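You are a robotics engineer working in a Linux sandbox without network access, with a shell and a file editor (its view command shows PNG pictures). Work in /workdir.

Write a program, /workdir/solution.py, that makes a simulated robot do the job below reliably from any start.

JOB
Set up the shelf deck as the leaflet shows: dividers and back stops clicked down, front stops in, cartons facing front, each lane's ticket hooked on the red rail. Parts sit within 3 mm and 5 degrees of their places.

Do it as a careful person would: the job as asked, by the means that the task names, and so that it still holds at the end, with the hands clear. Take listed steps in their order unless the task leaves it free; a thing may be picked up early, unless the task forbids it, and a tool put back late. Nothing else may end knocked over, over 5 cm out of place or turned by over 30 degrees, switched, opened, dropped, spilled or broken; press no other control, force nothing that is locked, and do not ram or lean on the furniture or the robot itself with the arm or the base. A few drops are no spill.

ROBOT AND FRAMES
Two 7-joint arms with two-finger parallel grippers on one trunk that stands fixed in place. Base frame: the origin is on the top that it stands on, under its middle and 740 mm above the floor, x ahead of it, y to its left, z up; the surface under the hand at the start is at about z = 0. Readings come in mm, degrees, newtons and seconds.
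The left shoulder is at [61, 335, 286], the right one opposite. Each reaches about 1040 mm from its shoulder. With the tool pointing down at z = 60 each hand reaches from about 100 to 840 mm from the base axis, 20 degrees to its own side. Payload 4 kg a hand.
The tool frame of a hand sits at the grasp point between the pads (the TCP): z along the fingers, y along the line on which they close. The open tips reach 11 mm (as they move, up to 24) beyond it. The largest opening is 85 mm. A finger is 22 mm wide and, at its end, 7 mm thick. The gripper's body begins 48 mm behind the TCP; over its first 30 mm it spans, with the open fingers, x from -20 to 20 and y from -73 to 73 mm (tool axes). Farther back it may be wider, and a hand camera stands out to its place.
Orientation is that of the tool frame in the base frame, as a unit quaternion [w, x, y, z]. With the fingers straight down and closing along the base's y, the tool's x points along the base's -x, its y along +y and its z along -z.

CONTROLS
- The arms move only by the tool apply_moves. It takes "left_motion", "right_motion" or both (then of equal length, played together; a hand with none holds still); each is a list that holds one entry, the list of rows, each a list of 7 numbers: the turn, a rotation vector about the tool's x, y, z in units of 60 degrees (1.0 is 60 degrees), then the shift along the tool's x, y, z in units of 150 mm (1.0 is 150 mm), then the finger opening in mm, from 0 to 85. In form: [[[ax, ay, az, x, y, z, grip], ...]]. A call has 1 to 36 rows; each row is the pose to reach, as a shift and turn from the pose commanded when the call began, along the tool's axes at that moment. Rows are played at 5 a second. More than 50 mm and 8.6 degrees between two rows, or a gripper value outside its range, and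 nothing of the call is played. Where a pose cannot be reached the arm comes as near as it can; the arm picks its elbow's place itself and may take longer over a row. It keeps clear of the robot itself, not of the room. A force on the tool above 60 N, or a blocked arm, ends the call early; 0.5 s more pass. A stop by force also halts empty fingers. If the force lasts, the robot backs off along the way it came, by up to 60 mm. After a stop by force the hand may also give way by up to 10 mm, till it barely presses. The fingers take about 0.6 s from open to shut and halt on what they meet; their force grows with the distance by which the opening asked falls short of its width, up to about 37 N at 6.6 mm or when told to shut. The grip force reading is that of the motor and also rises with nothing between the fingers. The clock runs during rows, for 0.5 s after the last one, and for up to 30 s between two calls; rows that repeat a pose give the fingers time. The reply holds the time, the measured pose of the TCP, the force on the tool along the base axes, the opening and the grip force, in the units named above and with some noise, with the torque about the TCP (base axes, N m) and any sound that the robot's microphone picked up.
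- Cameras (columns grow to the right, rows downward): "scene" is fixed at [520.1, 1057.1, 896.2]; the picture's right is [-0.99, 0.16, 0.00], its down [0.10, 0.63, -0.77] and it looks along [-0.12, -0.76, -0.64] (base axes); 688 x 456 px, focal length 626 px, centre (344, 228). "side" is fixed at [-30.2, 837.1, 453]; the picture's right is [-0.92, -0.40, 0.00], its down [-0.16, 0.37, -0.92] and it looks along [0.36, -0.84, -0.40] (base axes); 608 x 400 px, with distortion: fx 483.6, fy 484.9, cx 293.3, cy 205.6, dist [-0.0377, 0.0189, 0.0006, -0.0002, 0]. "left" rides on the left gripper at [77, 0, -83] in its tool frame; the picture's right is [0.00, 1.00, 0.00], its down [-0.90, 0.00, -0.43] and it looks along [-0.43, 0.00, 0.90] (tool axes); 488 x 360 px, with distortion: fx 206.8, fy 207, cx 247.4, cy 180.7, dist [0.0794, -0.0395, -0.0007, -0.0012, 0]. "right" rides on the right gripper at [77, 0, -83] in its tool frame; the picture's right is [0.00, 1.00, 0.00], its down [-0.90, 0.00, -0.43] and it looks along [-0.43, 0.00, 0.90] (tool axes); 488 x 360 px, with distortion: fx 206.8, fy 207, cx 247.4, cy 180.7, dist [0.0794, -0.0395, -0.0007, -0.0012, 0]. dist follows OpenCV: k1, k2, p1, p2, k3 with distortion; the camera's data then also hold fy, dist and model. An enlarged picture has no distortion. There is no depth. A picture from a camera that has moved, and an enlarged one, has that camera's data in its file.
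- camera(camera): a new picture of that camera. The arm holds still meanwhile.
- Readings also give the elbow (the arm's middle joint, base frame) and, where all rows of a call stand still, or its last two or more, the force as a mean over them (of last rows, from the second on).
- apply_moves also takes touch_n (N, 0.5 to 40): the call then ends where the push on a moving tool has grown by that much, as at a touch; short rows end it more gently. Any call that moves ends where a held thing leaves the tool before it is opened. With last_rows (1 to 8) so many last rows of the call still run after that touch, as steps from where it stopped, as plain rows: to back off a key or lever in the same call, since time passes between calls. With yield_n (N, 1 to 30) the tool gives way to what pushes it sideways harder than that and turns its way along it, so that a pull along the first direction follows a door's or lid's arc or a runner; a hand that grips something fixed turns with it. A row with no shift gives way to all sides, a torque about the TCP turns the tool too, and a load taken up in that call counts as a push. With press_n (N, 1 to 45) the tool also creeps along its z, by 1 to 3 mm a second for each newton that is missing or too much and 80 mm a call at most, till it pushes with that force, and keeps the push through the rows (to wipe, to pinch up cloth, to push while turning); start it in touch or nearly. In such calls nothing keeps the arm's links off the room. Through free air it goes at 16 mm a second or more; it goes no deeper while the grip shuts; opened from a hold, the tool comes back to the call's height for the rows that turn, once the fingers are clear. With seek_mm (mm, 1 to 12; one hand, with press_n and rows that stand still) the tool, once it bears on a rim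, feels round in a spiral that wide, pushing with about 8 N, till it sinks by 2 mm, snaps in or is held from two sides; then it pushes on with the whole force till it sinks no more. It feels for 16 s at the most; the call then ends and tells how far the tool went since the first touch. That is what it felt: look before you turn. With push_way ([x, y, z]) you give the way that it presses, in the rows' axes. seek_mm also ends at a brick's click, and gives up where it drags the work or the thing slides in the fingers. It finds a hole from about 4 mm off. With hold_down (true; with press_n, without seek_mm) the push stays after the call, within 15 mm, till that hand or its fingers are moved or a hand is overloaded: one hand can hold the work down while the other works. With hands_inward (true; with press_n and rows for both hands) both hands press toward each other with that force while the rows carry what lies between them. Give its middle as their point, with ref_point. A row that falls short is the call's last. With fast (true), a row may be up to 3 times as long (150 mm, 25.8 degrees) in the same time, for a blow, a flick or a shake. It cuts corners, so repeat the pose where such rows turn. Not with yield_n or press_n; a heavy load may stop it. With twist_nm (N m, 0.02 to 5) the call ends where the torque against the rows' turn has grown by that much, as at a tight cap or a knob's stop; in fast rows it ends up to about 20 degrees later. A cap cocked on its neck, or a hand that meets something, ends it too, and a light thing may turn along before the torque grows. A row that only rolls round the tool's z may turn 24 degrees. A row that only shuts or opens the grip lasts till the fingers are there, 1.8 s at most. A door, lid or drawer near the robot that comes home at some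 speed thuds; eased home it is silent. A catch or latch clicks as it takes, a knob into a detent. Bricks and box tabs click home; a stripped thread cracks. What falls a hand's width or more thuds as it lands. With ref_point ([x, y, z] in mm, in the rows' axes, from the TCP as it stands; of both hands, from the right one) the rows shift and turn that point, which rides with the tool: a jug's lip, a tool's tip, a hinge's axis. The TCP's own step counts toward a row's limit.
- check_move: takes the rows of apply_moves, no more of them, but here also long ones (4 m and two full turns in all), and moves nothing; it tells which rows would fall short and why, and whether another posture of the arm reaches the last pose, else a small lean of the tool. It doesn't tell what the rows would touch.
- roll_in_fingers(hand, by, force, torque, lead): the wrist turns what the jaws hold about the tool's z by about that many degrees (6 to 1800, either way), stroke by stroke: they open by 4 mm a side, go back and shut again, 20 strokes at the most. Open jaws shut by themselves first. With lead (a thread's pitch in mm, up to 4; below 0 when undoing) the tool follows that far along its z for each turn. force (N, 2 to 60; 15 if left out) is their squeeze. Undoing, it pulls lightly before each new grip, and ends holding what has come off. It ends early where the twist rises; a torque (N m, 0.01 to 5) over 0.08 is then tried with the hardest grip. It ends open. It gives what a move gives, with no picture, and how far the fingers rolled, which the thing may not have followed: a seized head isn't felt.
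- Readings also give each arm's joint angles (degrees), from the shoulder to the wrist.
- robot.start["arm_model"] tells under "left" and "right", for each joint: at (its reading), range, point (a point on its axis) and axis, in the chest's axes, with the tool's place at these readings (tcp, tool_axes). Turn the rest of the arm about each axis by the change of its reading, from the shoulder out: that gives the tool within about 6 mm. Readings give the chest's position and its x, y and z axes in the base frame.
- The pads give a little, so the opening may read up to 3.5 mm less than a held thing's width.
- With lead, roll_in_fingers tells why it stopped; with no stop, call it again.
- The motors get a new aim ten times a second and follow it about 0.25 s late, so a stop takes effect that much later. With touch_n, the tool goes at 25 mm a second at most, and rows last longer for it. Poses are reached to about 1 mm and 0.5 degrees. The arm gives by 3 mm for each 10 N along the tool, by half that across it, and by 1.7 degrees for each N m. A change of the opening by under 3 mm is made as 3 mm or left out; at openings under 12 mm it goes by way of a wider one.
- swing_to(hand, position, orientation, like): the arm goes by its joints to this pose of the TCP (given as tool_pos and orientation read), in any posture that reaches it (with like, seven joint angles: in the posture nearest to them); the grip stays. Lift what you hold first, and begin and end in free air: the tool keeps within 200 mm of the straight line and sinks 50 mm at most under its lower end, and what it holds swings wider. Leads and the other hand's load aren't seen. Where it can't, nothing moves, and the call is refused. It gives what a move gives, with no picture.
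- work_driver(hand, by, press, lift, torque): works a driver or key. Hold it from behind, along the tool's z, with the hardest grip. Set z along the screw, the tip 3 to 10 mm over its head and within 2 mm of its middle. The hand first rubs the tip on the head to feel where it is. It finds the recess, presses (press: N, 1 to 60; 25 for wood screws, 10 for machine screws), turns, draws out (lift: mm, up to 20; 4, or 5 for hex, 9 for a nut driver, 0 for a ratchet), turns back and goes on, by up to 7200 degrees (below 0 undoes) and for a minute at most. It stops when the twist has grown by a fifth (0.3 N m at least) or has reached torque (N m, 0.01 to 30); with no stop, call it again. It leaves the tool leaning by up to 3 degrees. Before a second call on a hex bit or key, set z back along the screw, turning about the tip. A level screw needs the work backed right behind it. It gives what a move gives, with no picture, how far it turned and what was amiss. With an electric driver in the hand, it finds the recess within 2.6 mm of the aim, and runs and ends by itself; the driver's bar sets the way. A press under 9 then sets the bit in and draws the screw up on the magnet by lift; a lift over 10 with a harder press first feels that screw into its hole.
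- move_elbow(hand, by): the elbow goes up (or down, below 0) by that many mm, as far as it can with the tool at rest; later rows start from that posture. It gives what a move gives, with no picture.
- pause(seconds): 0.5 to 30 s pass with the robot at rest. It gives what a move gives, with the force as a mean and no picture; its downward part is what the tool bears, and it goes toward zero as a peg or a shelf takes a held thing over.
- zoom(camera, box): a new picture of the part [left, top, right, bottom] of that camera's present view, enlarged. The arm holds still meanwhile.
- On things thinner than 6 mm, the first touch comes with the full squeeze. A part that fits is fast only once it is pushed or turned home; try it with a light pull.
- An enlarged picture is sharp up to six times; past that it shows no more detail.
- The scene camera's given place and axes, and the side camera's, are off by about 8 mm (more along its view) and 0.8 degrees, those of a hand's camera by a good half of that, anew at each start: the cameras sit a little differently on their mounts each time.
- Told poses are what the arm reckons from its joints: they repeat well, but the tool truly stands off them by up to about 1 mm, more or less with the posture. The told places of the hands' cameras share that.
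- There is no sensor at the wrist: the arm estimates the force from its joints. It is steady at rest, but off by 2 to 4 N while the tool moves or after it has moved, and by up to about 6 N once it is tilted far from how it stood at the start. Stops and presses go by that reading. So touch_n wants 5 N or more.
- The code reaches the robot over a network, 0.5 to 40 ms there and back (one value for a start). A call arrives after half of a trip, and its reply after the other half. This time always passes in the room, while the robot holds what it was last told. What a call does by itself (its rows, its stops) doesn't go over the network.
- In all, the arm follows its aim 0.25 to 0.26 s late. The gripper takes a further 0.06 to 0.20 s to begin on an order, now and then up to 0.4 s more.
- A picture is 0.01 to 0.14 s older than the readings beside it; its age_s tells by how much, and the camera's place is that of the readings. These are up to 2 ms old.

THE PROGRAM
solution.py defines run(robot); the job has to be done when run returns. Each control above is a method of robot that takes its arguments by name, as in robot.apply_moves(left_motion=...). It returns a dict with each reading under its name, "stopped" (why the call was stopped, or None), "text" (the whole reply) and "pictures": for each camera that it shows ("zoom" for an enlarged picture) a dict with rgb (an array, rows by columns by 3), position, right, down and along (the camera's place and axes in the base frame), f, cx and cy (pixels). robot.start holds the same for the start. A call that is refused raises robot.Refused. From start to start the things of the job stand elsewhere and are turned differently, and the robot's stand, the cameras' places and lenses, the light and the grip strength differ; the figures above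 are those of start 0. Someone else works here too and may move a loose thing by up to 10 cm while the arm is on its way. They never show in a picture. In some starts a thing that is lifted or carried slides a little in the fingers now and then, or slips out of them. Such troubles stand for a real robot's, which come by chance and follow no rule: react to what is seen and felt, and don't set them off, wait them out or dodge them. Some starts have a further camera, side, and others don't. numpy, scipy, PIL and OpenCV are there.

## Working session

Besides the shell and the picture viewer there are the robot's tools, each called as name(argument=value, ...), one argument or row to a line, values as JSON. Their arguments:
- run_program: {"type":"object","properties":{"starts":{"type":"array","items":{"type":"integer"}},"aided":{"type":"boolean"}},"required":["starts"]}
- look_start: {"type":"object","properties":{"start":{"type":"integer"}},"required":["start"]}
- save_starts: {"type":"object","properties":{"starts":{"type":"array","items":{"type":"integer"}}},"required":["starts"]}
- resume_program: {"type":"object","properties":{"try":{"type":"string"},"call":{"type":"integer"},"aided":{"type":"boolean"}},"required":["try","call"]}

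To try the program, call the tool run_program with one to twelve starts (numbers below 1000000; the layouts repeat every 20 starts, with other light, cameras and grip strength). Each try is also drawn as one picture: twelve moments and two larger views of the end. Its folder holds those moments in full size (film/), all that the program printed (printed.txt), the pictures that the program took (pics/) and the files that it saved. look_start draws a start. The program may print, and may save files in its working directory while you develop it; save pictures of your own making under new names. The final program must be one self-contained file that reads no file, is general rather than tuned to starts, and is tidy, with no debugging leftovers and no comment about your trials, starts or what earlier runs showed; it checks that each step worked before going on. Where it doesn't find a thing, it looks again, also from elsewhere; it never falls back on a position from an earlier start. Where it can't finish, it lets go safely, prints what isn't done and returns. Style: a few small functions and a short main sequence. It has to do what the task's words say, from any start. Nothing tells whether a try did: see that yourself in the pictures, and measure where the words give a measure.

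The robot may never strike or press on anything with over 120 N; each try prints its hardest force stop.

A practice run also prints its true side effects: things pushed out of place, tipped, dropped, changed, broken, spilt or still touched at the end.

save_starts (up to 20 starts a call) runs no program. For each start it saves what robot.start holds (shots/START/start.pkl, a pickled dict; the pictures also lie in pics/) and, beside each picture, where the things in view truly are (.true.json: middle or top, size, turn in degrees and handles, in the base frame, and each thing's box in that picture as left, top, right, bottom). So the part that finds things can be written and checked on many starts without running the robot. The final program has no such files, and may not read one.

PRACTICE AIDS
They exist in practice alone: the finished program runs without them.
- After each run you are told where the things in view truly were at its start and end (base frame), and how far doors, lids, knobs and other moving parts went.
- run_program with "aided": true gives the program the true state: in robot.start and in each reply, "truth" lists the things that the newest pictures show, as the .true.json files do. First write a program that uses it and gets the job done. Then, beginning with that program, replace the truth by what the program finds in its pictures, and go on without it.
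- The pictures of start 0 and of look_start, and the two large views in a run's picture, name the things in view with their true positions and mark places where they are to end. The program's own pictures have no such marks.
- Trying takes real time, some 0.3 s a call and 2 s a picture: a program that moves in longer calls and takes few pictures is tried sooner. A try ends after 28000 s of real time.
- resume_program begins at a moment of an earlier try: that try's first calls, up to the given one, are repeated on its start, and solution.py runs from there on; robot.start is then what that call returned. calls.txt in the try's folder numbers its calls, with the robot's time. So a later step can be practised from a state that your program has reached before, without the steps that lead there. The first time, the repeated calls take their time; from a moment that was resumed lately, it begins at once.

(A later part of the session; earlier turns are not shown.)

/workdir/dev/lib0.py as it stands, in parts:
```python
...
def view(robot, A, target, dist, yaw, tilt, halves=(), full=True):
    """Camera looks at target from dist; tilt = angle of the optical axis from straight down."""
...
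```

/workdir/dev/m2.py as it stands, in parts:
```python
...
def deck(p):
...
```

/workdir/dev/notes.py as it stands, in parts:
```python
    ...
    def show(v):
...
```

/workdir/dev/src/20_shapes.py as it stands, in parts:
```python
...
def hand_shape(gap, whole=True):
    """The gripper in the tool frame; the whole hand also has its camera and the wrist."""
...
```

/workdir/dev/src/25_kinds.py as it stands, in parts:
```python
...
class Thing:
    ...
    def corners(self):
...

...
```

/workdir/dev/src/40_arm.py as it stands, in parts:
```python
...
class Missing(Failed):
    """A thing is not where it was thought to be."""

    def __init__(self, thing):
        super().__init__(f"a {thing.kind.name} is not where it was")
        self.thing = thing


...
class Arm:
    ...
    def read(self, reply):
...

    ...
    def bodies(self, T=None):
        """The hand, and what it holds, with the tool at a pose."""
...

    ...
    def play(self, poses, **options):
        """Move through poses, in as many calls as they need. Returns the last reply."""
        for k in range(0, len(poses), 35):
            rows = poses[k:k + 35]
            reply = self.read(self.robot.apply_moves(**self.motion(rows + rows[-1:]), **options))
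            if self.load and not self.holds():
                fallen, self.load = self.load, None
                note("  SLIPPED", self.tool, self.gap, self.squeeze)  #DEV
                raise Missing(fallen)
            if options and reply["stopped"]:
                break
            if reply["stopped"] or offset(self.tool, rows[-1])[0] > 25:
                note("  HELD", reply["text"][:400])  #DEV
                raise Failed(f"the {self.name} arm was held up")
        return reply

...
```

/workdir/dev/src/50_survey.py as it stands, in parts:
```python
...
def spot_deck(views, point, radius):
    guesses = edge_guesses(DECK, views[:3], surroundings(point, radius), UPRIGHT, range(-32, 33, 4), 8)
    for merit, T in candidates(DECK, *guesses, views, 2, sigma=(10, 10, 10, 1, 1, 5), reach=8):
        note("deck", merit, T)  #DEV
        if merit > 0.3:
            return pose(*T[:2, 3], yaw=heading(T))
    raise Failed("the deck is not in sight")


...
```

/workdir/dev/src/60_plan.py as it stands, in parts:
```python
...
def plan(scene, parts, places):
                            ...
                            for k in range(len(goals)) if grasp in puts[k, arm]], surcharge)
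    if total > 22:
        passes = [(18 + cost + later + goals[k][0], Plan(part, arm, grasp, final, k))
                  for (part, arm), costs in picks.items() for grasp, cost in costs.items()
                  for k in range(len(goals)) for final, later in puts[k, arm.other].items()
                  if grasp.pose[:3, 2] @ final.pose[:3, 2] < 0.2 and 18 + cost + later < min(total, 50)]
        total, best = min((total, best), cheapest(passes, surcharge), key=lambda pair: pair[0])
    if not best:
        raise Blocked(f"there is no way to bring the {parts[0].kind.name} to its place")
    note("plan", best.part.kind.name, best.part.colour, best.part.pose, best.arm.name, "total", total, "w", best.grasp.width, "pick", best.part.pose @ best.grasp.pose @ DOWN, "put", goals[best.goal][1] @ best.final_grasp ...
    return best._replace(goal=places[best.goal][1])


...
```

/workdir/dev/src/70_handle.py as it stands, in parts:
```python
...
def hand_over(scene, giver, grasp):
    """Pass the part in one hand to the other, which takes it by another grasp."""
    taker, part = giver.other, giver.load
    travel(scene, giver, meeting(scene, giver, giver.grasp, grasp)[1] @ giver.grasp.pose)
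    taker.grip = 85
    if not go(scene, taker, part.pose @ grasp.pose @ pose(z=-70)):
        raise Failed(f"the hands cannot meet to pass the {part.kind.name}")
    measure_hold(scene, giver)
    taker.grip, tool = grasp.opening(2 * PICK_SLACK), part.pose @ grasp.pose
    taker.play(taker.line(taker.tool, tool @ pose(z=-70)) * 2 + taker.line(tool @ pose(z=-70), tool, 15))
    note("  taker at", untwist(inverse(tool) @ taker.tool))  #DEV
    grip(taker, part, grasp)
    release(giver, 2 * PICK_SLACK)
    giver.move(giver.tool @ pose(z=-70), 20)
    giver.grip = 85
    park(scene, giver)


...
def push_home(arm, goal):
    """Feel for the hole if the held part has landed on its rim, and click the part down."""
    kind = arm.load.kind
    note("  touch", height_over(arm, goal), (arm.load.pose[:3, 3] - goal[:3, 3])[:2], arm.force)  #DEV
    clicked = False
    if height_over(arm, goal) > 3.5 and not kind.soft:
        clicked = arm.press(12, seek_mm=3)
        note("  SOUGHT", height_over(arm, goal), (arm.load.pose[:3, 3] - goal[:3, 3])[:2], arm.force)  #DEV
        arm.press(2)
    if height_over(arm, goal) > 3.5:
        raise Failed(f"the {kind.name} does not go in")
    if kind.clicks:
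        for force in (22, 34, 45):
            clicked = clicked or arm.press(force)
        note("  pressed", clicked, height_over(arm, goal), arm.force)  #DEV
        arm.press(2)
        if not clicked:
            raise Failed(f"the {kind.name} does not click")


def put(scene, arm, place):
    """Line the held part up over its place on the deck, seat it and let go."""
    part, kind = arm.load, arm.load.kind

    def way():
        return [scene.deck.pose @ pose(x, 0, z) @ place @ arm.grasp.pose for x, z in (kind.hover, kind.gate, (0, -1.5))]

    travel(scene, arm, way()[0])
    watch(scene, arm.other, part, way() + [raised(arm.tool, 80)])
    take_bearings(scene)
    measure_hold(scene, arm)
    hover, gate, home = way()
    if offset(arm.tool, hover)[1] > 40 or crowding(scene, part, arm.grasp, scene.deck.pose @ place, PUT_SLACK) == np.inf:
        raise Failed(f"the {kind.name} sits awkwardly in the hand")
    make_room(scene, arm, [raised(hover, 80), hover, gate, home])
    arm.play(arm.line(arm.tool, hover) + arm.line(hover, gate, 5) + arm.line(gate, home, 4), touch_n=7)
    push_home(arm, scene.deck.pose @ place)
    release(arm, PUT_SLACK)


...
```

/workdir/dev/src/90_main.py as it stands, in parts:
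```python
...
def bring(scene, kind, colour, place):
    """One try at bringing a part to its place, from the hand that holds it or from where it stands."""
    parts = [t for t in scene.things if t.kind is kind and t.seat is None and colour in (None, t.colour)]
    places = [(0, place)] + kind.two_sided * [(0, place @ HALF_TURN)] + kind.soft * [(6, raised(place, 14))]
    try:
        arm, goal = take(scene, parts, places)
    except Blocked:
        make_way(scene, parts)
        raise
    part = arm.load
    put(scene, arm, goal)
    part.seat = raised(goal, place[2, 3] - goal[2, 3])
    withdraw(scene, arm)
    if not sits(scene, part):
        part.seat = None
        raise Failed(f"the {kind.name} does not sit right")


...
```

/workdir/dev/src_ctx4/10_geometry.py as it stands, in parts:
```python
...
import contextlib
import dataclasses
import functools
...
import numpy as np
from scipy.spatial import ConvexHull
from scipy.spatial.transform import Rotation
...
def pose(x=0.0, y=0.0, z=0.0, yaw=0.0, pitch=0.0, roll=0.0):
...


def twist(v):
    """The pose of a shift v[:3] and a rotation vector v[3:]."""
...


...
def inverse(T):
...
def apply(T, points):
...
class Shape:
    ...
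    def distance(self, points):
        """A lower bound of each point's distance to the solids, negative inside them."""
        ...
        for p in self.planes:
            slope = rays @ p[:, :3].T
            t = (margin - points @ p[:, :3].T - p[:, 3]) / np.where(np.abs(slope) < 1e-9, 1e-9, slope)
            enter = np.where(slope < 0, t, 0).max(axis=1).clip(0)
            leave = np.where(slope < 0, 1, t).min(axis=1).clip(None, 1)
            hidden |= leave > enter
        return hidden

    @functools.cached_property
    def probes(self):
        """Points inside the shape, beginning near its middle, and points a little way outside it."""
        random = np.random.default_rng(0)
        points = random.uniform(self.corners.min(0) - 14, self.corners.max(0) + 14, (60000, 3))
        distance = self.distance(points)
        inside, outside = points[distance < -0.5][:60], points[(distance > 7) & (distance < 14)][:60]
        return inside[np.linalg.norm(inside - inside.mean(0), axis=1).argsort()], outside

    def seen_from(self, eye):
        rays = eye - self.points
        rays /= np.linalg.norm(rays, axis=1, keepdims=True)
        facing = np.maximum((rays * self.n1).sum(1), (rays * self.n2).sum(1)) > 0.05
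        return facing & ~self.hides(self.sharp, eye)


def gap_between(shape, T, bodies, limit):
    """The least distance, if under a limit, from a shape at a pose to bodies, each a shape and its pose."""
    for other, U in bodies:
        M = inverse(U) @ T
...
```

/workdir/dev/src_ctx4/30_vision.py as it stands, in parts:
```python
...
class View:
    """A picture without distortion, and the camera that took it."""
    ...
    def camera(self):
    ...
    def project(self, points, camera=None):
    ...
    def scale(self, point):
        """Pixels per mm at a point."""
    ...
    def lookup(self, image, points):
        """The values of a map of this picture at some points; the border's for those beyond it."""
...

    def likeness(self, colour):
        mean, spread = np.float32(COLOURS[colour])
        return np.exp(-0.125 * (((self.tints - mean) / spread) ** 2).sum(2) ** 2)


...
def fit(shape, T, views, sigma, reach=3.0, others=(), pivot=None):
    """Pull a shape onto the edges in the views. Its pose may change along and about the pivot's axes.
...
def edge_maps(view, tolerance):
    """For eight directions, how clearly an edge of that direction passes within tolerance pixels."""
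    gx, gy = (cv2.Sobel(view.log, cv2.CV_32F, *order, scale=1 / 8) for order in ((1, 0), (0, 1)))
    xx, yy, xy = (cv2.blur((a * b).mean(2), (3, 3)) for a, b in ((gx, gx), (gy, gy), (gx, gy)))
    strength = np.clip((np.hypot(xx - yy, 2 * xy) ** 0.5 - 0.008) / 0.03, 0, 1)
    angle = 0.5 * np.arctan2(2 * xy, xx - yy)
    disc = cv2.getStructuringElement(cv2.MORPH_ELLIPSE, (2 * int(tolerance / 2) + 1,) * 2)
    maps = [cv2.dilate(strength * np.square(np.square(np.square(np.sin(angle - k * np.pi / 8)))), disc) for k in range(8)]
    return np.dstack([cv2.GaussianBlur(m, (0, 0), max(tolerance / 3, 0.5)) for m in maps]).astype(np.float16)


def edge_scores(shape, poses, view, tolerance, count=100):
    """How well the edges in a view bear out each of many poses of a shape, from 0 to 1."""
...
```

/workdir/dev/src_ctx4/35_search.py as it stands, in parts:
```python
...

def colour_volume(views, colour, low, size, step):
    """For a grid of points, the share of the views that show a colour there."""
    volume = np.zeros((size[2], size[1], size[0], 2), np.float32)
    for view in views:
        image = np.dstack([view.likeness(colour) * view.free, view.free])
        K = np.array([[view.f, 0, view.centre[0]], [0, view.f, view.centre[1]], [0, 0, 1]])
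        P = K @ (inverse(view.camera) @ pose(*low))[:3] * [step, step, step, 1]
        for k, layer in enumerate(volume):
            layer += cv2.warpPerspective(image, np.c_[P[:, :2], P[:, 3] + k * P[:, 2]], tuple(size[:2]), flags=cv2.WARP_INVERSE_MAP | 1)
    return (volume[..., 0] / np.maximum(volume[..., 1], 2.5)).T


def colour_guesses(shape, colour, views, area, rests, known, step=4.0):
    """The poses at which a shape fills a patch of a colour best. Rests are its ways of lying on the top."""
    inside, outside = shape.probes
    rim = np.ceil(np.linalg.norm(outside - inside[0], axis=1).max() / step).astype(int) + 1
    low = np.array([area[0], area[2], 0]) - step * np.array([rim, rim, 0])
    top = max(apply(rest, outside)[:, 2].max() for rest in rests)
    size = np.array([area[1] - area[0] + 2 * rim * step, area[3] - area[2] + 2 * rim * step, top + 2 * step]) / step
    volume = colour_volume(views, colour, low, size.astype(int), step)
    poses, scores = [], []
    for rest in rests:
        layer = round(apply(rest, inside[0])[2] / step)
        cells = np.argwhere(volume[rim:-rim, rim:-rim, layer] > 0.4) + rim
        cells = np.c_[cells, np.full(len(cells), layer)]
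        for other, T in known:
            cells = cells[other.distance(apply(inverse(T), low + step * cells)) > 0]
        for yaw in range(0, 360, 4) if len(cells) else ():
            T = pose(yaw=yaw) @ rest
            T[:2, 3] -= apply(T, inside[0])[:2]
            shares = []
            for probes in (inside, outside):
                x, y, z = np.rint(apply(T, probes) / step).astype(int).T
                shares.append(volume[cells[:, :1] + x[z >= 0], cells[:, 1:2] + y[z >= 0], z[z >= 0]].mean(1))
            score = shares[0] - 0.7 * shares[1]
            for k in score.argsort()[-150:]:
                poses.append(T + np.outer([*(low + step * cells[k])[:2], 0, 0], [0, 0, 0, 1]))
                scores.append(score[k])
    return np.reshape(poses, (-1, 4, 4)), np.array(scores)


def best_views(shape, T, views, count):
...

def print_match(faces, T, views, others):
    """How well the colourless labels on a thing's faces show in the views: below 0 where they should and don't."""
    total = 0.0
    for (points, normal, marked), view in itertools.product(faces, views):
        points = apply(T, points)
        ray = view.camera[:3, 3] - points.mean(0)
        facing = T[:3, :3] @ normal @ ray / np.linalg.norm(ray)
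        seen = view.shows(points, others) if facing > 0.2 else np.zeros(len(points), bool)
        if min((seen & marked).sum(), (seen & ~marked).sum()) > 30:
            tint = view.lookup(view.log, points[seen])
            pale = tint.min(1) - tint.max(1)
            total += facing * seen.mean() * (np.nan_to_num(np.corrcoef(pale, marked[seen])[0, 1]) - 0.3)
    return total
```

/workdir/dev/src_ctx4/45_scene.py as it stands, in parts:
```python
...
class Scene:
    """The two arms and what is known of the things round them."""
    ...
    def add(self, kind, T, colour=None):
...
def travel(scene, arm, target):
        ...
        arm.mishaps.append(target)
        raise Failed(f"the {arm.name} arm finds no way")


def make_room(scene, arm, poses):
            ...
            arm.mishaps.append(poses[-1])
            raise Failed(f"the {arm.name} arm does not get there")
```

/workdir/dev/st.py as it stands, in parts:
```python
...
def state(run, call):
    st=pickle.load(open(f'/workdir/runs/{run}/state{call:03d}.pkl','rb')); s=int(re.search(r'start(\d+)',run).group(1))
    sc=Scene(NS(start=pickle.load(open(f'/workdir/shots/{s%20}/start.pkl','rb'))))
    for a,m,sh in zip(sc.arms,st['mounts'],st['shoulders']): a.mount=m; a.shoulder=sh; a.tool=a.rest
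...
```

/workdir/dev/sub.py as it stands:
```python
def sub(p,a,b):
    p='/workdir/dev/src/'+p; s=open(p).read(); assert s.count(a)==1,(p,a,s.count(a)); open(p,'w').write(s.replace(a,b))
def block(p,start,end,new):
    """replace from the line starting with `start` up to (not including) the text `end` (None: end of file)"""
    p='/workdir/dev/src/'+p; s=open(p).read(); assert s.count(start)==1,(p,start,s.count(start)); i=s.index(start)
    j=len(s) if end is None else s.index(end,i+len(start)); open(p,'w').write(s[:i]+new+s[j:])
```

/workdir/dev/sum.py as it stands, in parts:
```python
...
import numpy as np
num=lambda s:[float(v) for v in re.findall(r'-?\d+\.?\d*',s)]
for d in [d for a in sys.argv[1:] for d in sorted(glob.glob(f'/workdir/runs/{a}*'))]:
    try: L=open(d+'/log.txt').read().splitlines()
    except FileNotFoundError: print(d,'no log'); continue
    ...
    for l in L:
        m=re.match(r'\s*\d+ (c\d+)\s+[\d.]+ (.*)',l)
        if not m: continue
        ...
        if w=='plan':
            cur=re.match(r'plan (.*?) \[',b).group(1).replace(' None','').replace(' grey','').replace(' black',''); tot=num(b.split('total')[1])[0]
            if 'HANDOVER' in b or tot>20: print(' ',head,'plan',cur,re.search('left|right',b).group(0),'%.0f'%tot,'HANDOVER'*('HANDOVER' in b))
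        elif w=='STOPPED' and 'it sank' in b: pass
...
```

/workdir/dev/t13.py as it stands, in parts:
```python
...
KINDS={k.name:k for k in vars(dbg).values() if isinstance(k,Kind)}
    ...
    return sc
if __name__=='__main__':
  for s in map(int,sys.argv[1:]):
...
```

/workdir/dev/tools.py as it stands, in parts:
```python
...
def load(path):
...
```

```bash
cd /workdir; cat > dev/ev.py <<'E'
"""ev.py RUNPREFIX...: one line per step that had any trouble"""
import sys, glob, re
num=lambda s:[float(v) for v in re.findall(r'-?\d+\.?\d*',s)]
SHORT={'is not where it was':'MISS','finds no way':'NOWAY','does not get there':'NOGET','was held up':'HELDUP','there is no way':'BLOCKED','does not go in':'NOTIN','does not click':'NOCLICK','not in sight':'UNSEEN','sit right':'NOTSIT','awkwardly':'AWKWARD','cannot meet':'NOMEET'}
for d in [d for a in sys.argv[1:] for d in sorted(glob.glob(f'/workdir/runs/{a}'+'*'*('_' not in a)))]:
    steps=[]; cur=[]; name=''
    for l in open(d+'/log.txt').read().splitlines():
        m=re.match(r'\s*\d+ (c\d+)\s+[\d.]+ (.*)',l)
        if not m: continue
        c,b=m.group(1),m.group(2).strip(); w=b.split()[0]; v=num(b)
        if w=='plan':
            name=re.match(r'plan (.*?) \[',b).group(1).replace(' None','').replace(' grey','').replace(' black','')
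            cur.append('%s%s%.0f%s'%(c+':' if not cur else '',re.search('left|right',b).group(0)[0].upper(),num(b.split('total')[1])[0],'H'*('HANDOVER' in b)))
        elif w in('DROPPED','SLIPPED'): cur.append('%s(%.0f,%.0f,%.0f)'%(w[:4],*v[:3]))
        elif w=='FOUND': cur.append('%s:found(%.0f,%.0f,%.0f p%.0f r%.0f)'%(c,*v[:3],*v[4:6]))
        elif w=='ASIDE': cur.append('ASIDE-'+b.split()[1])
        elif w=='SOUGHT': cur.append('seek')
        elif w=='STOPPED' and 'it sank' not in b and 'held thing left' not in b: cur.append(c+':STOP['+b[8:70]+']')
        elif w=='TROUBLE':
            k=next((s for k,s in SHORT.items() if k in b),b)
            if 'deck' in b: k+='-deck'
            if not(k=='MISS' and cur and cur[-1][:4] in('DROP','SLIP')): cur.append(k)
        elif w=='seen' and v[0]<.5: cur.append('seen%.2f'%v[0])
        elif w=='grip' and (v[1]<3 or v[0]<1.5): cur.append('empty')
        elif w=='MOVED' and (max(map(abs,v[1:3]))>2 or abs(v[3])>.6): cur.append('deck(%.0f,%.0f,%.1f)'%tuple(v[1:4]))
        elif w=='FAILED': steps.append((name,cur+['**FAILED**'])); cur=[]
        elif w=='sits' and v[0]>=.3 and v[7]<2.5 and v[8]<4.2: steps.append((name,cur+['ok'])); cur=[]
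    if cur: steps.append((name,cur+['**END**']))
    print('==',d.split('/')[-1])
    for n,s in steps:
        if len([e for e in s if e!='seek'])>2 or s[-1]!='ok': print(' ',n+':',' '.join(s))
E
python3 dev/ev.py 017
```

```text
== 017_start0
  divider: c87:L0 DROP(319,309,120) c128:found(300,344,0 p0 r0) L0 ok
  divider: c186:L1 DROP(229,237,120) c227:found(223,236,8 p0 r97) R4 ok
  back stop: c299:L0 DROP(412,195,120) c329:found(283,304,20 p-90 r72) L0 ok
  back stop: c355:L20H DROP(283,305,151) c391:found(311,292,20 p-90 r48) L20H ok
  front stop: c487:R2 DROP(303,-133,129) UNSEEN UNSEEN UNSEEN **FAILED**
  front stop: c780:R2 DROP(310,-138,128) UNSEEN UNSEEN UNSEEN **FAILED**
  carton pink: c1102:R3 DROP(337,108,158) c1135:found(397,74,134 p0 r180) R2 HELDUP R2 HELDUP R2 SLIP(399,74,164) **FAILED**
  ticket blue: c1249:L5 DROP(239,-64,155) c1285:found(193,-128,32 p59 r0) R21 seen0.49 NOWAY R17 NOWAY R29 NOWAY **FAILED**
  ticket green: ASIDE-ticket L35H BLOCKED L15 **END**
== 017_start1
  divider: c73:L0 DROP(322,410,120) UNSEEN UNSEEN UNSEEN **FAILED**
  divider: c330:L1 DROP(274,327,121) c363:found(271,322,0 p0 r0) L1 ok
  back stop: c448:L0 DROP(424,358,128) c478:found(304,483,20 p-90 r35) L1 ok
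  back stop: c503:L20H seen0.49 **END**
== 017_start10
  back stop: c269:L0 DROP(481,305,128) c299:found(377,326,24 p60 r180) L20H seek ok
  back stop: c353:L22H DROP(388,141,218) c386:found(280,134,54 p-90 r172) L21H seek ok
  front stop: c468:R1 DROP(315,-108,129) c501:found(248,-193,1 p-90 r-170) R22 ok
  carton blue: c595:L0 DROP(489,-7,129) c631:found(486,-56,28 p0 r-90) R1 ok
  carton pink: c675:R2 DROP(494,-206,130) c705:found(502,-210,100 p0 r-180) R2 ok
  carton blue: c727:R22H DROP(462,-26,216) c757:found(458,-2,17 p90 r-32) L21H seen0.35 MISS c797:found(458,-3,17 p90 r-32) L21H seen0.33 MISS c834:found(457,-2,17 p90 r-30) L21H ok
  ticket blue: c922:L5 DROP(260,6,155) c955:found(214,-18,4 p-90 r96) ASIDE-ticket BLOCKED ASIDE-ticket BLOCKED ASIDE-ticket BLOCKED **FAILED**
== 017_start13
  divider: c164:L0 DROP(292,323,120) c197:found(316,360,0 p0 r0) L0 SLIP(325,290,178) c227:found(316,363,0 p0 r0) L0 ok
  divider: c255:L2 DROP(215,247,120) c296:found(213,245,0 p0 r0) L2 ok
  back stop: c356:L0 empty MISS c385:found(485,196,0 p0 r0) L0 ok
  front stop: c465:R2 DROP(310,-186,128) c498:found(285,-270,1 p-90 r-6) R4 seek ok
  front stop: c525:L27H DROP(302,-223,157) c562:found(288,-261,1 p-90 r-4) L27H seek NOTIN R1 seek ok
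  carton blue: c640:R0 DROP(485,-113,155) c670:found(535,-136,0 p0 r0) R0 ok
  carton pink: c738:R20 seen0.45 ok
  carton blue: c760:R3 seen0.16 MISS c784:found(518,-125,17 p90 r38) R12 ok
  carton green: c806:R15 seen0.36 SLIP(495,-210,136) c844:found(494,-211,0 p0 r0) R15 DROP(328,39,156) c877:found(376,-157,28 p0 r90) L35H ok
  ticket pink: c912:L6 DROP(218,-177,156) UNSEEN UNSEEN UNSEEN **FAILED**
  ticket blue: c1157:L5 DROP(230,-102,155) c1193:found(114,-140,4 p90 r-152) L28H seek NOTIN R4 seek NOTIN R4 seek NOTIN **FAILED**
== 017_start14
  divider: c71:L0 DROP(239,494,120) c101:found(209,540,0 p0 r0) L0 ok
  back stop: c246:L0 DROP(370,300,121) c276:found(324,356,18 p10 r90) L0 ok
  back stop: c315:L1 DROP(347,323,128) c345:found(345,233,58 p60 r180) L22H seek ok
  back stop: ASIDE-back BLOCKED ASIDE-back BLOCKED ASIDE-back BLOCKED ASIDE-back BLOCKED **FAILED**
  carton pink: c470:L0 DROP(368,146,137) c503:found(430,211,28 p0 r90) L1 ok
  carton pink: c566:L27H DROP(423,106,205) c596:found(423,211,28 p0 r90) R27H ok
  ticket pink: c681:R9 DROP(124,-59,155) UNSEEN UNSEEN UNSEEN **FAILED**
  ticket blue: c943:R5 NOGET L6 DROP(127,8,155) UNSEEN UNSEEN **FAILED**
  ticket green: c1163:R16 NOWAY R20 NOWAY R32 NOWAY R44 NOWAY **FAILED**
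== 017_start15
  divider: c92:L0 DROP(327,337,120) c122:found(296,388,0 p0 r0) L1 ok
  back stop: ASIDE-back L4 DROP(439,341,120) c210:found(333,316,24 p60 r180) ASIDE-back ASIDE-back L1 BLOCKED ASIDE-back ASIDE-divider ASIDE-divider BLOCKED ASIDE-back ASIDE-divider ASIDE-divider BLOCKED **FAILED**
  back stop: ASIDE-back ASIDE-divider ASIDE-divider BLOCKED ASIDE-back ASIDE-divider ASIDE-divider BLOCKED ASIDE-back ASIDE-divider ASIDE-divider BLOCKED ASIDE-back ASIDE-divider ASIDE-divider BLOCKED **FAILED**
  back stop: c252:L1 DROP(281,425,128) c282:found(348,589,24 p60 r180) L22H ok
  back stop: ASIDE-divider ASIDE-divider ASIDE-back BLOCKED ASIDE-divider ASIDE-divider ASIDE-back BLOCKED ASIDE-divider ASIDE-divider ASIDE-back BLOCKED ASIDE-divider ASIDE-divider ASIDE-back BLOCKED **FAILED**
  front stop: c354:L2 DROP(262,-192,128) c393:found(229,-192,1 p90 r-163) L5 ok
  carton pink: c462:L1 DROP(510,-15,131) c498:found(435,-145,28 p0 r-90) L1 ok
  carton blue: c549:L0 DROP(382,36,154) c579:found(483,-54,17 p90 r-159) L0 seen0.10 MISS c606:found(380,-110,17 p90 r112) R20H ok
  carton pink: c672:R28H DROP(425,-141,218) c705:found(540,-80,17 p90 r157) ASIDE-carton L14 BLOCKED R22H ok
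  carton green: c779:R16 seen0.23 MISS c803:found(494,-185,100 p0 r180) R16 ok
  ticket pink: c828:R6 empty MISS c870:found(156,36,20 p0 r0) ASIDE-ticket L32H MISS UNSEEN UNSEEN **FAILED**
== 017_start16
  divider: c115:L0 DROP(339,169,120) c148:found(294,271,8 p0 r-97) L1 ok
  divider: c205:R23H NOWAY L27H SLIP(356,241,58) c239:found(295,272,7 p0 r-90) L21H seen0.38 ok
  back stop: c280:L0 DROP(416,190,120) c313:found(292,315,20 p-90 r62) L0 SLIP(461,385,196) c343:found(534,358,20 p-90 r167) L0 ok
  back stop: c431:L39H DROP(533,356,202) c473:found(505,317,18 p10 r-90) L25H seek NOTIN R1 ok
  front stop: c528:L1 DROP(291,134,128) c621:found(316,160,35 p90 r-180) R2 seek ok
  front stop: c651:R3 seek NOTIN R1 seek NOTIN R1 seek NOTIN R1 seek NOTIN **FAILED**
  front stop: ASIDE-front BLOCKED ASIDE-front BLOCKED ASIDE-front BLOCKED ASIDE-front BLOCKED **FAILED**
  carton pink: c773:R3 DROP(563,-206,156) c803:found(564,-202,100 p0 r180) R2 ok
  carton blue: c831:R1 DROP(402,-186,156) c861:found(394,-148,28 p0 r90) R21H ok
  carton green: c906:R14 deck(-1,2,-0.4) NOTIN R10 NOTIN R10 NOTIN R12 NOTIN **FAILED**
  carton green: **FAILED**
== 017_start17
  divider: c71:L0 DROP(341,253,120) c101:found(336,256,0 p0 r0) L0 ok
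  divider: c158:L0 DROP(308,270,120) c191:found(291,346,0 p0 r0) L0 ok
  divider: c218:L0 DROP(274,401,120) c251:found(279,399,0 p0 r0) L0 ok
  back stop: c304:L0 DROP(410,337,128) UNSEEN UNSEEN UNSEEN **FAILED**
  front stop: c639:L3 DROP(286,-228,129) UNSEEN UNSEEN UNSEEN **FAILED**
  carton pink: c960:R2 DROP(406,-330,155) c990:found(419,-460,28 p0 r90) R22H c995:STOP[stopped in row 8 (right hand): the force on the tool passed it] HELDUP R22H c1000:STOP[stopped in row 8 (right hand): the force on the tool passed it] HELDUP R22H seen0.44 c1006:STOP[stopped in row 2 (right hand): the force on the tool passed it] HELDUP **FAILED**
  carton blue: c1006:R1 DROP(419,-248,154) c1036:found(431,-209,28 p0 r-90) R21H ok
  carton green: c1071:R18 DROP(410,-140,155) c1104:found(467,-209,17 p90 r-5) R35H ok
  ticket pink: c1139:L6 DROP(195,-40,156) c1172:found(61,-185,4 p90 r-117) L31H seen0.37 seek NOTIN R2 seek NOTIN R3 seek NOTIN **FAILED**
  ticket blue: c1235:L5 DROP(191,-76,156) UNSEEN UNSEEN UNSEEN **FAILED**
  ticket green: c1488:L6 NOWAY R10 NOWAY L11 NOWAY L19 NOWAY **FAILED**
== 017_start18
  divider: c156:R2 DROP(246,165,120) c192:found(187,258,8 p0 r-97) R25H ok
  back stop: c236:L0 DROP(369,243,120) c266:found(196,324,18 p10 r-90) L0 ok
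  back stop: c317:R28H HELDUP R22H HELDUP R22H HELDUP R22H HELDUP **FAILED**
== 017_start19
  divider: c87:L0 DROP(341,312,121) c129:found(345,404,7 p-0 r-90) L0 ok
  divider: c156:L0 DROP(322,210,120) c189:found(299,275,8 p0 r97) L1 ok
  divider: c216:L20H DROP(299,274,128) c246:found(301,277,8 p0 r-97) L20H ok
  divider: c286:L22H DROP(346,402,128) c319:found(348,401,8 p0 r-97) L25H ok
  carton pink: c595:R2 DROP(453,-128,155) c628:found(424,-327,28 p0 r-90) R22H ok
  carton green: c690:R18 DROP(512,-214,155) c730:found(587,-280,17 p90 r4) R36H ok
== 017_start5
  divider: c87:L0 DROP(330,346,121) c129:found(314,340,7 p0 r90) L1 seen0.10 MISS UNSEEN c263:found(272,295,8 p0 r97) L1 ok
  divider: c291:L2 DROP(267,261,121) c328:found(190,341,7 p-0 r-90) L25H seen0.35 MISS UNSEEN UNSEEN **FAILED**
  divider: c484:L29H seen0.46 MISS c512:found(273,302,7 p0 r-90) L21H seen0.46 ok
  divider: c553:L27H seen0.16 MISS c589:found(180,363,7 p0 r-90) L27H seen0.40 DROP(181,364,218) c627:found(183,378,8 p0 r-97) ASIDE-divider BLOCKED ASIDE-divider BLOCKED **FAILED**
  back stop: c655:L0 DROP(385,147,128) c717:found(229,226,20 p-90 r-86) L1 ok
  back stop: c745:L21H seen0.49 MISS c783:found(250,247,18 p10 r-90) L22H ok
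  front stop: c829:R2 DROP(294,96,129) c868:found(312,1,35 p-90 r-6) R3 ok
  front stop: ASIDE-front BLOCKED ASIDE-front BLOCKED ASIDE-front BLOCKED ASIDE-front BLOCKED **FAILED**
  carton pink: c919:R0 DROP(396,-341,129) c949:found(424,-343,17 p90 r-13) R1 ok
  carton blue: c972:R0 DROP(396,-209,156) c1002:found(394,-210,100 p0 r180) L0 ok
  carton blue: c1074:R1 NOTIN R2 NOTIN R2 NOTIN R2 NOTIN **FAILED**
  ticket pink: c1136:L5 DROP(220,3,155) c1183:found(237,-51,38 p0 r180) L26H seen0.48 empty MISS c1218:found(215,-71,4 p90 r-45) R29H ok
  ticket green: c1286:L6 DROP(261,71,157) c1330:found(269,7,4 p90 r-172) ASIDE-ticket BLOCKED ASIDE-ticket BLOCKED ASIDE-ticket BLOCKED **FAILED**
== 017_start6
  divider: c77:L0 DROP(339,332,121) c118:found(325,433,7 p0 r-90) L0 seen0.31 MISS c142:found(292,521,0 p0 r0) L0 ok
  divider: c169:L1 DROP(337,231,120) c202:found(276,314,8 p0 r97) L0 seen0.29 MISS c226:found(338,373,7 p0 r-90) L22H seen0.34 MISS c250:found(338,373,7 p0 r-90) L22H seen0.36 empty MISS **FAILED**
  divider: c259:L22H DROP(324,372,142) c289:found(339,366,7 p0 r-90) L31H seen0.48 empty MISS c318:found(333,410,7 p0 r-90) L22H seen0.40 ok
  divider: ASIDE-divider BLOCKED ASIDE-divider BLOCKED ASIDE-divider BLOCKED ASIDE-divider BLOCKED **FAILED**
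  back stop: c359:L0 DROP(433,363,119) c392:found(357,414,18 p10 r-90) L0 ok
  back stop: c455:L11 DROP(359,415,170) c488:found(394,556,20 p-90 r-94) L20H ok
  front stop: c529:L2 DROP(322,-30,129) c597:found(463,-79,1 p90 r-3) L5 ok
  carton blue: ASIDE-carton L3 DROP(476,312,129) c670:found(490,298,28 p0 r90) ASIDE-carton L3 BLOCKED R24H seen0.00 MISS c720:found(542,-1,1 p90 r-3) ASIDE-carton L3 BLOCKED **FAILED**
  carton green: c809:L1 DROP(447,117,155) c839:found(483,97,100 p0 r180) L1 ok
  ticket pink: c946:R6 DROP(222,129,154) c985:found(208,68,4 p-90 r-169) L31H NOWAY L39H ok
```

```bash
cd /workdir; ls runs/017*/search*.pkl | wc -l; cat > dev/se.py <<'E'
"""offline work on stashed searches"""
from st import *
def search(path):
    d=pickle.load(open(path,'rb')); s=int(re.search(r'start(\d+)',path).group(1))
    sc=Scene(NS(start=pickle.load(open(f'/workdir/shots/{s%20}/start.pkl','rb'))))
    for n,c,T,seat in d['things']: sc.add(KINDS[n],T,c).seat=seat
    sc.deck=sc.things[0]; views=[]
    for v in d['views']:
        w=View.__new__(View); w.f,w.centre=v['f'],v['centre']; w.rgb=cv2.imdecode(v['png'],1); w.valid=cv2.imdecode(v['valid'],0)
        w.log=cv2.GaussianBlur(np.log(w.rgb.astype(np.float32)+15),(0,0),0.8); w.arm=NS(mount=np.eye(4)); w.told=v['camera']; w.edge_maps={}
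        w.hands=[(hand_shape(round(g),whole=bool(k)),T) for k,(g,T) in enumerate(zip(v['gaps'],v['tools']))]; views.append(w)
    n,c,T=d['thing']; return sc,Thing(KINDS[n],c,T),views
def case(name):
    r,s,c=name.split('/') if name.count('/')==2 else ['017']+name.split('/')
    fs=sorted(glob.glob(f'/workdir/runs/{r}_start{s}/search*.pkl'),key=lambda f:int(re.search(r'search(\d+)',f).group(1)))
    return next(f for f in fs if int(re.search(r'search(\d+)',f).group(1))>=int(c))
def crop(view,point,radius,items=(),size=244):
    u,v=view.project(point); r=radius*view.scale(point); k=size/(2*r)
    im=cv2.warpAffine((255*(view.rgb/255.)**0.75).astype(np.uint8),np.array([[k,0,size/2-k*u],[0,k,size/2-k*v]]),(size,size),flags=cv2.INTER_CUBIC)
    for shape,T in items:
        ok=shape.seen_from(apply(inverse(T),view.camera[:3,3]))
        for a,b in np.rint((view.project(apply(T,shape.points[ok]))-[u,v])*k+size/2).astype(int):
            if 0<=a<size and 0<=b<size: im[b,a]=(255,255,0)
    return im
def label(im,t): cv2.putText(im,t,(2,12),0,0.42,(255,255,255),1); return im
def sheet(ims,cols,path='/workdir/view/a.png'):
    ims=list(ims); ims+=[0*ims[0]]*(-len(ims)%cols)
    cv2.imwrite(path,np.vstack([np.hstack(ims[k:k+cols]) for k in range(0,len(ims),cols)])[...,::-1])
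if __name__=='__main__':
    ims=[]
    for name in sys.argv[1:]:
        sc,t,views=search(case(name)); z=views[1::2]
        ims+=[label(cv2.resize((255*(v.rgb/255.)**0.75).astype(np.uint8),(406,300)),name+' '+t.kind.name+' '+str(t.colour)) for v in (z[0],z[len(z)//2])]
    sheet(ims,4)
E
python3 dev/se.py 0/487 0/780 17/639 16/528 5/829 6/529 1/73 17/304
```

```text
124
```

View /workdir/view/a.png

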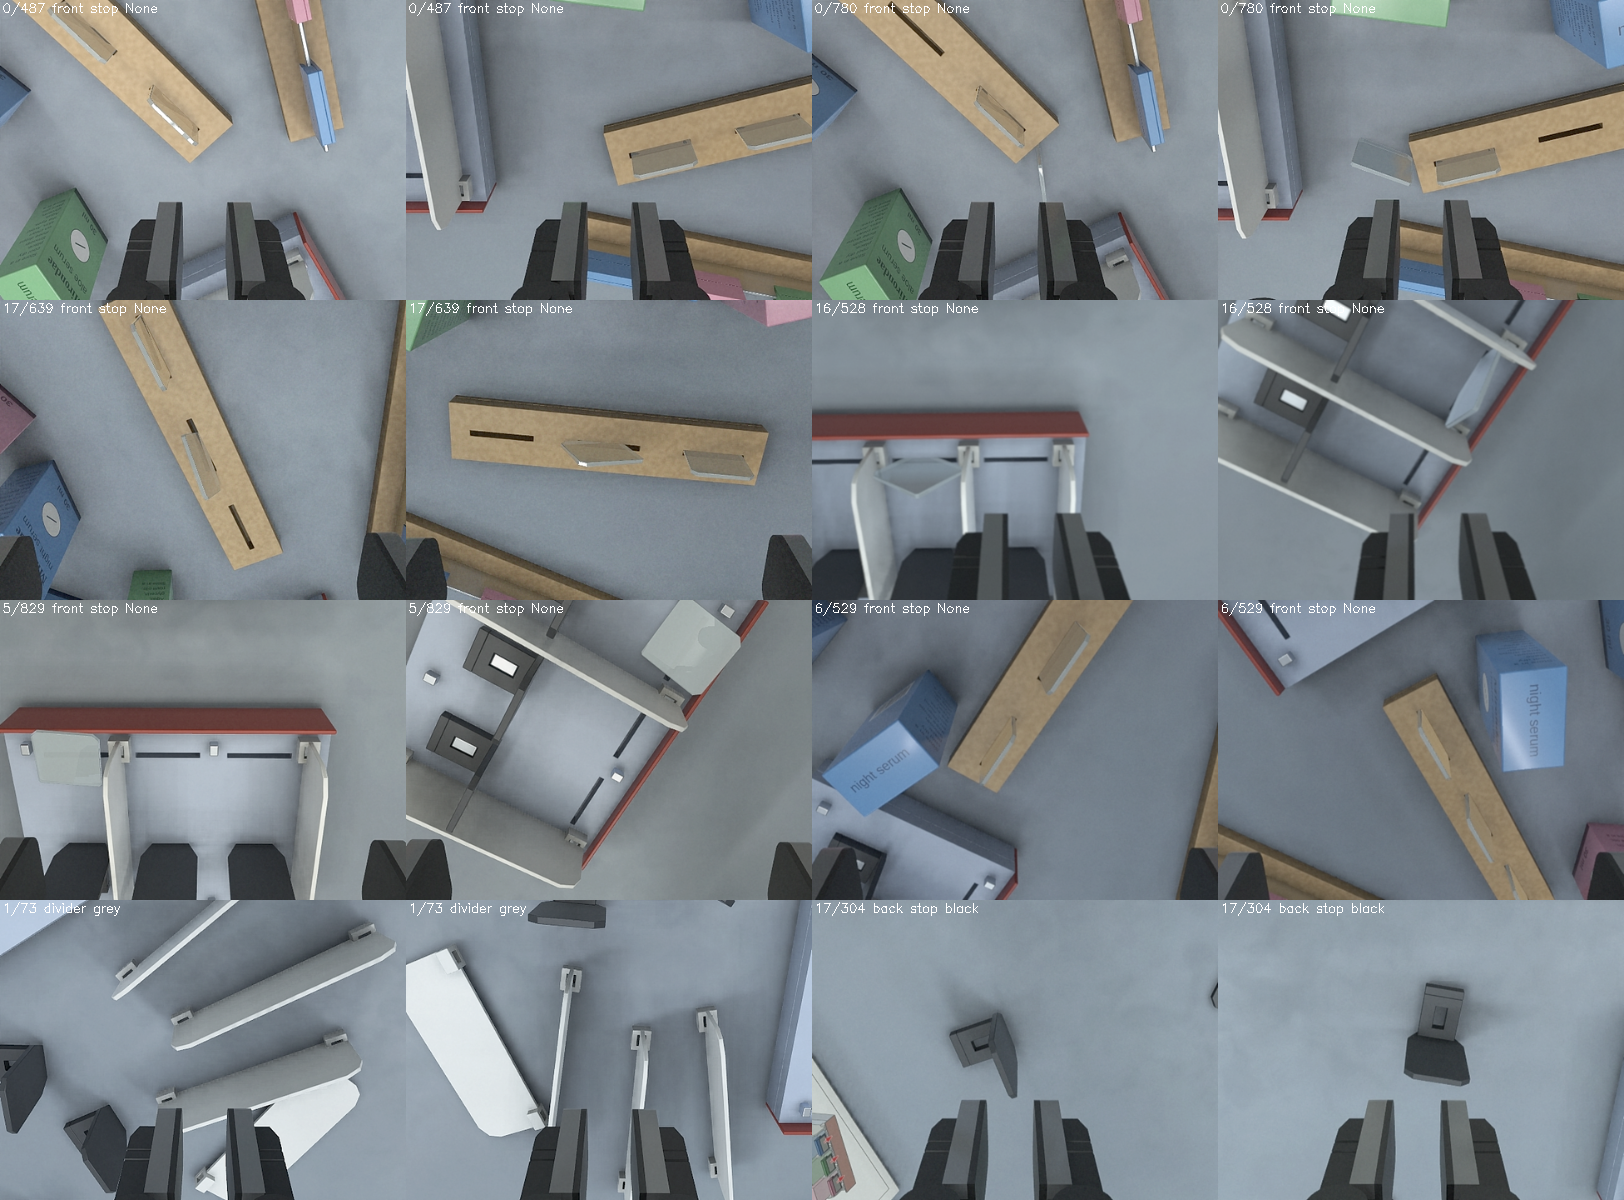

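```bash
cd /workdir; python3 - <<'E'
import sys; sys.path.insert(0,'dev')
from sub import *
sub('30_vision.py','''    def likeness(self, colour):''','''    @functools.cached_property
    def contours(self):
        """For each pixel, how clearly an edge passes through it, and the angle of that edge's normal."""
        gx, gy = (cv2.Sobel(self.log, cv2.CV_32F, *order, scale=1 / 8) for order in ((1, 0), (0, 1)))
        xx, yy, xy = (cv2.blur((a * b).mean(2), (3, 3)) for a, b in ((gx, gx), (gy, gy), (gx, gy)))
        return np.clip((np.hypot(xx - yy, 2 * xy) ** 0.5 - 0.008) / 0.03, 0, 1), 0.5 * np.arctan2(2 * xy, xx - yy)

    def without(self, bodies):
        """A copy whose contours leave out the hands and the edges of some bodies."""
        mask = np.zeros(self.valid.shape, np.uint8)
        for shape, T in bodies:
            use = shape.seen_from(apply(inverse(T), self.camera[:3, 3]))
            ends = np.stack([self.project(apply(T, (shape.points + k * shape.tangents)[use])) for k in (-4, 4)], 1)
            cv2.polylines(mask, ends.clip(-999, 1999).round().astype(np.int32), False, 1, round(3 + 2 * self.scale(T[:3, 3])))
        view = copy.copy(self)
        view.contours, view.edge_maps = (self.contours[0] * (1 - mask) * self.free, self.contours[1]), {}
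        return view

    def likeness(self, colour):''')
block('30_vision.py','''    gx, gy = (cv2.Sobel(view.log''','''    disc =''','''    strength, angle = view.contours
''')
sub('10_geometry.py',"import dataclasses","import copy\nimport dataclasses")
block('35_search.py','def colour_volume(','def colour_guesses(','''def carve(views, images, low, size, step):
    """For a grid of points, the sum of one map from each view at the pixels that show them."""
    volume = np.zeros((size[2], size[1], size[0]), np.float32)
    for view, image in zip(views, images):
        K = np.array([[view.f, 0, view.centre[0]], [0, view.f, view.centre[1]], [0, 0, 1]])
        P = K @ (inverse(view.camera) @ pose(*low))[:3] * [step, step, step, 1]
        for k, layer in enumerate(volume):
            layer += cv2.warpPerspective(image, np.c_[P[:, :2], P[:, 3] + k * P[:, 2]], tuple(size[:2]), flags=cv2.WARP_INVERSE_MAP | 1)
    return volume.T


def colour_volume(views, colour, *grid):
    """For a grid of points, the share of the views that show a colour there."""
    seen = carve(views, [view.free for view in views], *grid)
    return carve(views, [view.likeness(colour) * view.free for view in views], *grid) / np.maximum(seen, 2.5)


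''')
s=open('dev/src/35_search.py').read()
s=s.replace('def print_match(','''def edges_in_space(views, known, low, size, step):
    """Grid cells off the known bodies in which the views' edges meet, with the edges' direction and weight there."""
    cells = np.argwhere(carve(views, [view.contours[0] for view in views], low, size, step) > 1.5)
    points, planes = low + step * cells, np.zeros((len(cells), 3, 3))
    for view in views:
        strength, angle = (view.lookup(image, points) for image in view.contours)
        q, across = apply(inverse(view.camera), points), np.c_[np.cos(angle), np.sin(angle)]
        normals = np.c_[across, -(across * q[:, :2]).sum(1) / q[:, 2]] @ view.camera[:3, :3].T
        planes += np.sqrt(strength)[:, None, None] * normals[:, :, None] * normals[:, None] / (normals ** 2).sum(1)[:, None, None]
    values, vectors = np.linalg.eigh(planes)
    weights = np.clip(values.sum(1) - 2, 0, None) ** 2 * np.exp(-values[:, 0] / 0.008)
    use = np.flatnonzero(weights > 0.1)
    for shape, T in known:
        use = use[shape.distance(apply(inverse(T), points[use])) > 1.5]
    return cells[use], vectors[use, :, 0], weights[use]


def tumbled_guesses(shape, views, known, point, radius, step, count=80000):
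    """Poses of any tilt near a point that lay one of a shape's edges along an edge in space; the likeliest of them."""
    low, size = np.array([point[0] - radius, point[1] - radius, 1]), (np.array([2 * radius, 2 * radius, 180]) / step).astype(int)
    cells, directions, weights = edges_in_space(views, known, low, size, step)
    if not len(cells):
        return np.zeros((0, 4, 4))
    volume = np.zeros(size + 2, np.float32)
    volume[tuple(cells.T + 1)] = np.minimum(weights, 3)
    volume = ndimage.gaussian_filter(ndimage.maximum_filter(volume, 2), 1)
    random = np.random.default_rng(0)
    k, j = random.choice(len(cells), count, p=weights / weights.sum()), random.choice(len(shape.points), count)

    def frames(x):
        y = np.cross(x, random.normal(size=x.shape))
        y /= np.linalg.norm(y, axis=1, keepdims=True)
        return np.stack([x, y, np.cross(x, y)], 1)

    poses = np.tile(np.eye(4), (count, 1, 1))
    poses[:, :3, :3] = frames(directions[k] * random.choice([-1, 1], (count, 1))).transpose(0, 2, 1) @ frames(shape.tangents[j])
    poses[:, :3, 3] = low + step * cells[k] - np.einsum("nij,nj->ni", poses[:, :3, :3], shape.points[j])
    poses = poses[(poses[:, 2, :3] @ shape.corners.T).min(1) + poses[:, 2, 3] > -6]
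    outline = random.choice(shape.points, 60) @ poses[:, :3, :3].transpose(0, 2, 1) + poses[:, None, :3, 3]
    scores = volume[tuple(np.rint((outline - low) / step + 1).astype(int).clip(0, size + 1).T)].mean(0)
    return poses[scores.argsort()[-3000:]]


def sharpen(shape, poses, views, count):
    """Shake many guesses into line with the edges in the views, and return some of the best that differ."""
    random, middle = np.random.default_rng(0), pose(*shape.middle)
    for tolerance in (5, 4, 3, 2, 2):
        scores = np.mean([edge_scores(shape, poses, view, tolerance, 60) for view in views], axis=0)
        outlines, best = shape.points[::len(shape.points) // 12] @ poses[:, :3, :3].transpose(0, 2, 1) + poses[:, None, :3, 3], []
        while len(best) < 2 * count * tolerance and scores.max() > 0:
            best.append(poses[scores.argmax()])
            scores[np.linalg.norm(outlines - outlines[scores.argmax()], axis=2).mean(1) < 6] = 0
        shakes = random.normal(0, 0.4 * tolerance, (80, 6)) * np.repeat([1, 60 / np.linalg.norm(shape.half)], 3)
        shakes = np.array([middle @ twist(v) @ inverse(middle) for v in shakes] + [np.eye(4)])
        poses = (np.reshape(best, (-1, 1, 4, 4)) @ shakes).reshape(-1, 4, 4)
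    return best[:count]


def print_match(''')
open('dev/src/35_search.py','w').write(s)
sub('10_geometry.py',"from scipy.spatial import ConvexHull","from scipy import ndimage\nfrom scipy.spatial import ConvexHull")
E
cat > dev/t23.py <<'E'
from se import *
def hunt(sc,t,views,radius,step):
    known=sc.bodies(); t0=time.time()
    news=[v.without(known) for v in views]
    P=tumbled_guesses(t.shape,news,known,t.middle,radius,step); t1=time.time()
    if not len(P): return [],''
    B=sharpen(t.shape,P,news,6); t2=time.time()
    out=[]
    for T in B:
        U,q=fit(t.shape,T,views,(3,3,3,5,5,5),3,known,T@pose(*t.shape.middle))
        e=np.mean([edge_scores(t.shape,U[None],v,1.5)[0] for v in news])
        out.append((q*e,q,e,U))
    return sorted(out,key=lambda o:-o[0]),'%.1f %.1f %.1f'%(t1-t0,t2-t1,time.time()-t2)
if __name__=='__main__':
    ims=[]
    for name in sys.argv[1:]:
        sc,t,views=search(case(name)); z=views[1::2]
        out,tm=hunt(sc,t,z,130,2)
        print(name,t.kind.name,tm,' '.join('%.2f/%.2f'%o[1:3] for o in out[:4]),show(out[0][3]) if out else '',flush=True)
        if out:
            T=out[0][3]; m=apply(T,t.shape.middle)
            ims+=[label(crop(v,m,np.linalg.norm(t.shape.half)+15,[(t.shape,T)],200),name) for v in best_views(t.shape,T,z,2)]
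    sheet(ims,8)
E
python3 dev/t23.py 0/487 0/780 17/639 16/528 5/829 6/529 1/73 13/465 10/468 15/354 13/912 14/681 14/943 17/1235 5/1136 0/1249
```

```text
0/487 front stop 1.2 1.8 1.8 0.68/0.33 0.65/0.33 0.64/0.34 0.62/0.33 [311 -168 4.7 14 -9.5 1.3]
0/780 front stop 1.1 1.8 1.8 0.76/0.55 0.76/0.54 0.71/0.54 0.71/0.53 [305 -111 45 -22 0.2 -180]
17/639 front stop 1.1 1.4 1.5 0.77/0.56 0.77/0.55 0.73/0.53 0.64/0.57 [286 -244 25 -6.2 5.1 -66]
16/528 front stop 1.0 1.8 1.8 0.59/0.31 0.54/0.30 0.51/0.29 0.53/0.28 [269 158 25 180 -15 -89]
5/829 front stop 1.1 1.9 1.5 0.55/0.52 0.55/0.49 0.53/0.50 0.52/0.51 [275 115 48 180 -18 -160]
6/529 front stop 1.2 1.8 1.7 0.67/0.52 0.65/0.53 0.65/0.52 0.55/0.50 [332 -106 5.1 178 4.6 0.5]
1/73 divider 0.9 1.7 2.5 0.67/0.43 0.67/0.43 0.67/0.43 0.54/0.38 [324 489 8.4 22 0.1 -96]
13/465 front stop 0.9 1.5 1.7 0.79/0.72 0.78/0.72 0.63/0.69 0.63/0.69 [286 -269 2.4 61 89 -114]
10/468 front stop 1.1 1.4 1.6 0.85/0.69 0.85/0.68 0.79/0.61 0.64/0.60 [248 -193 0.9 -138 -89 -32]
15/354 front stop 1.0 1.7 1.5 0.76/0.88 0.76/0.88 0.70/0.83 0.69/0.80 [229 -191 3.1 5.5 89 -158]
13/912 ticket 1.2 1.6 2.2 0.58/0.51 0.55/0.48 0.53/0.48 0.54/0.46 [212 -214 6.0 176 -4.8 -0.4]
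14/681 ticket 1.2 1.6 2.1 0.53/0.53 0.53/0.48 0.52/0.49 0.49/0.49 [114 -102 16 3.8 -0.5 -0.3]
14/943 ticket 1.3 1.4 2.1 0.54/0.49 0.50/0.53 0.42/0.49 0.40/0.51 [27 3.7 24 91 -22 -53]
17/1235 ticket 1.1 1.4 2.1 0.81/0.59 0.69/0.56 0.67/0.52 0.60/0.58 [191 -75 20 -31 -0.5 0.1]
5/1136 ticket 1.2 1.8 2.0 0.75/0.65 0.60/0.68 0.58/0.68 0.56/0.66 [217 -71 5.4 -169 89 146]
0/1249 ticket 1.0 1.8 2.0 0.65/0.46 0.53/0.53 0.45/0.53 0.46/0.50 [216 -134 12 167 -8.1 -1.2]
```

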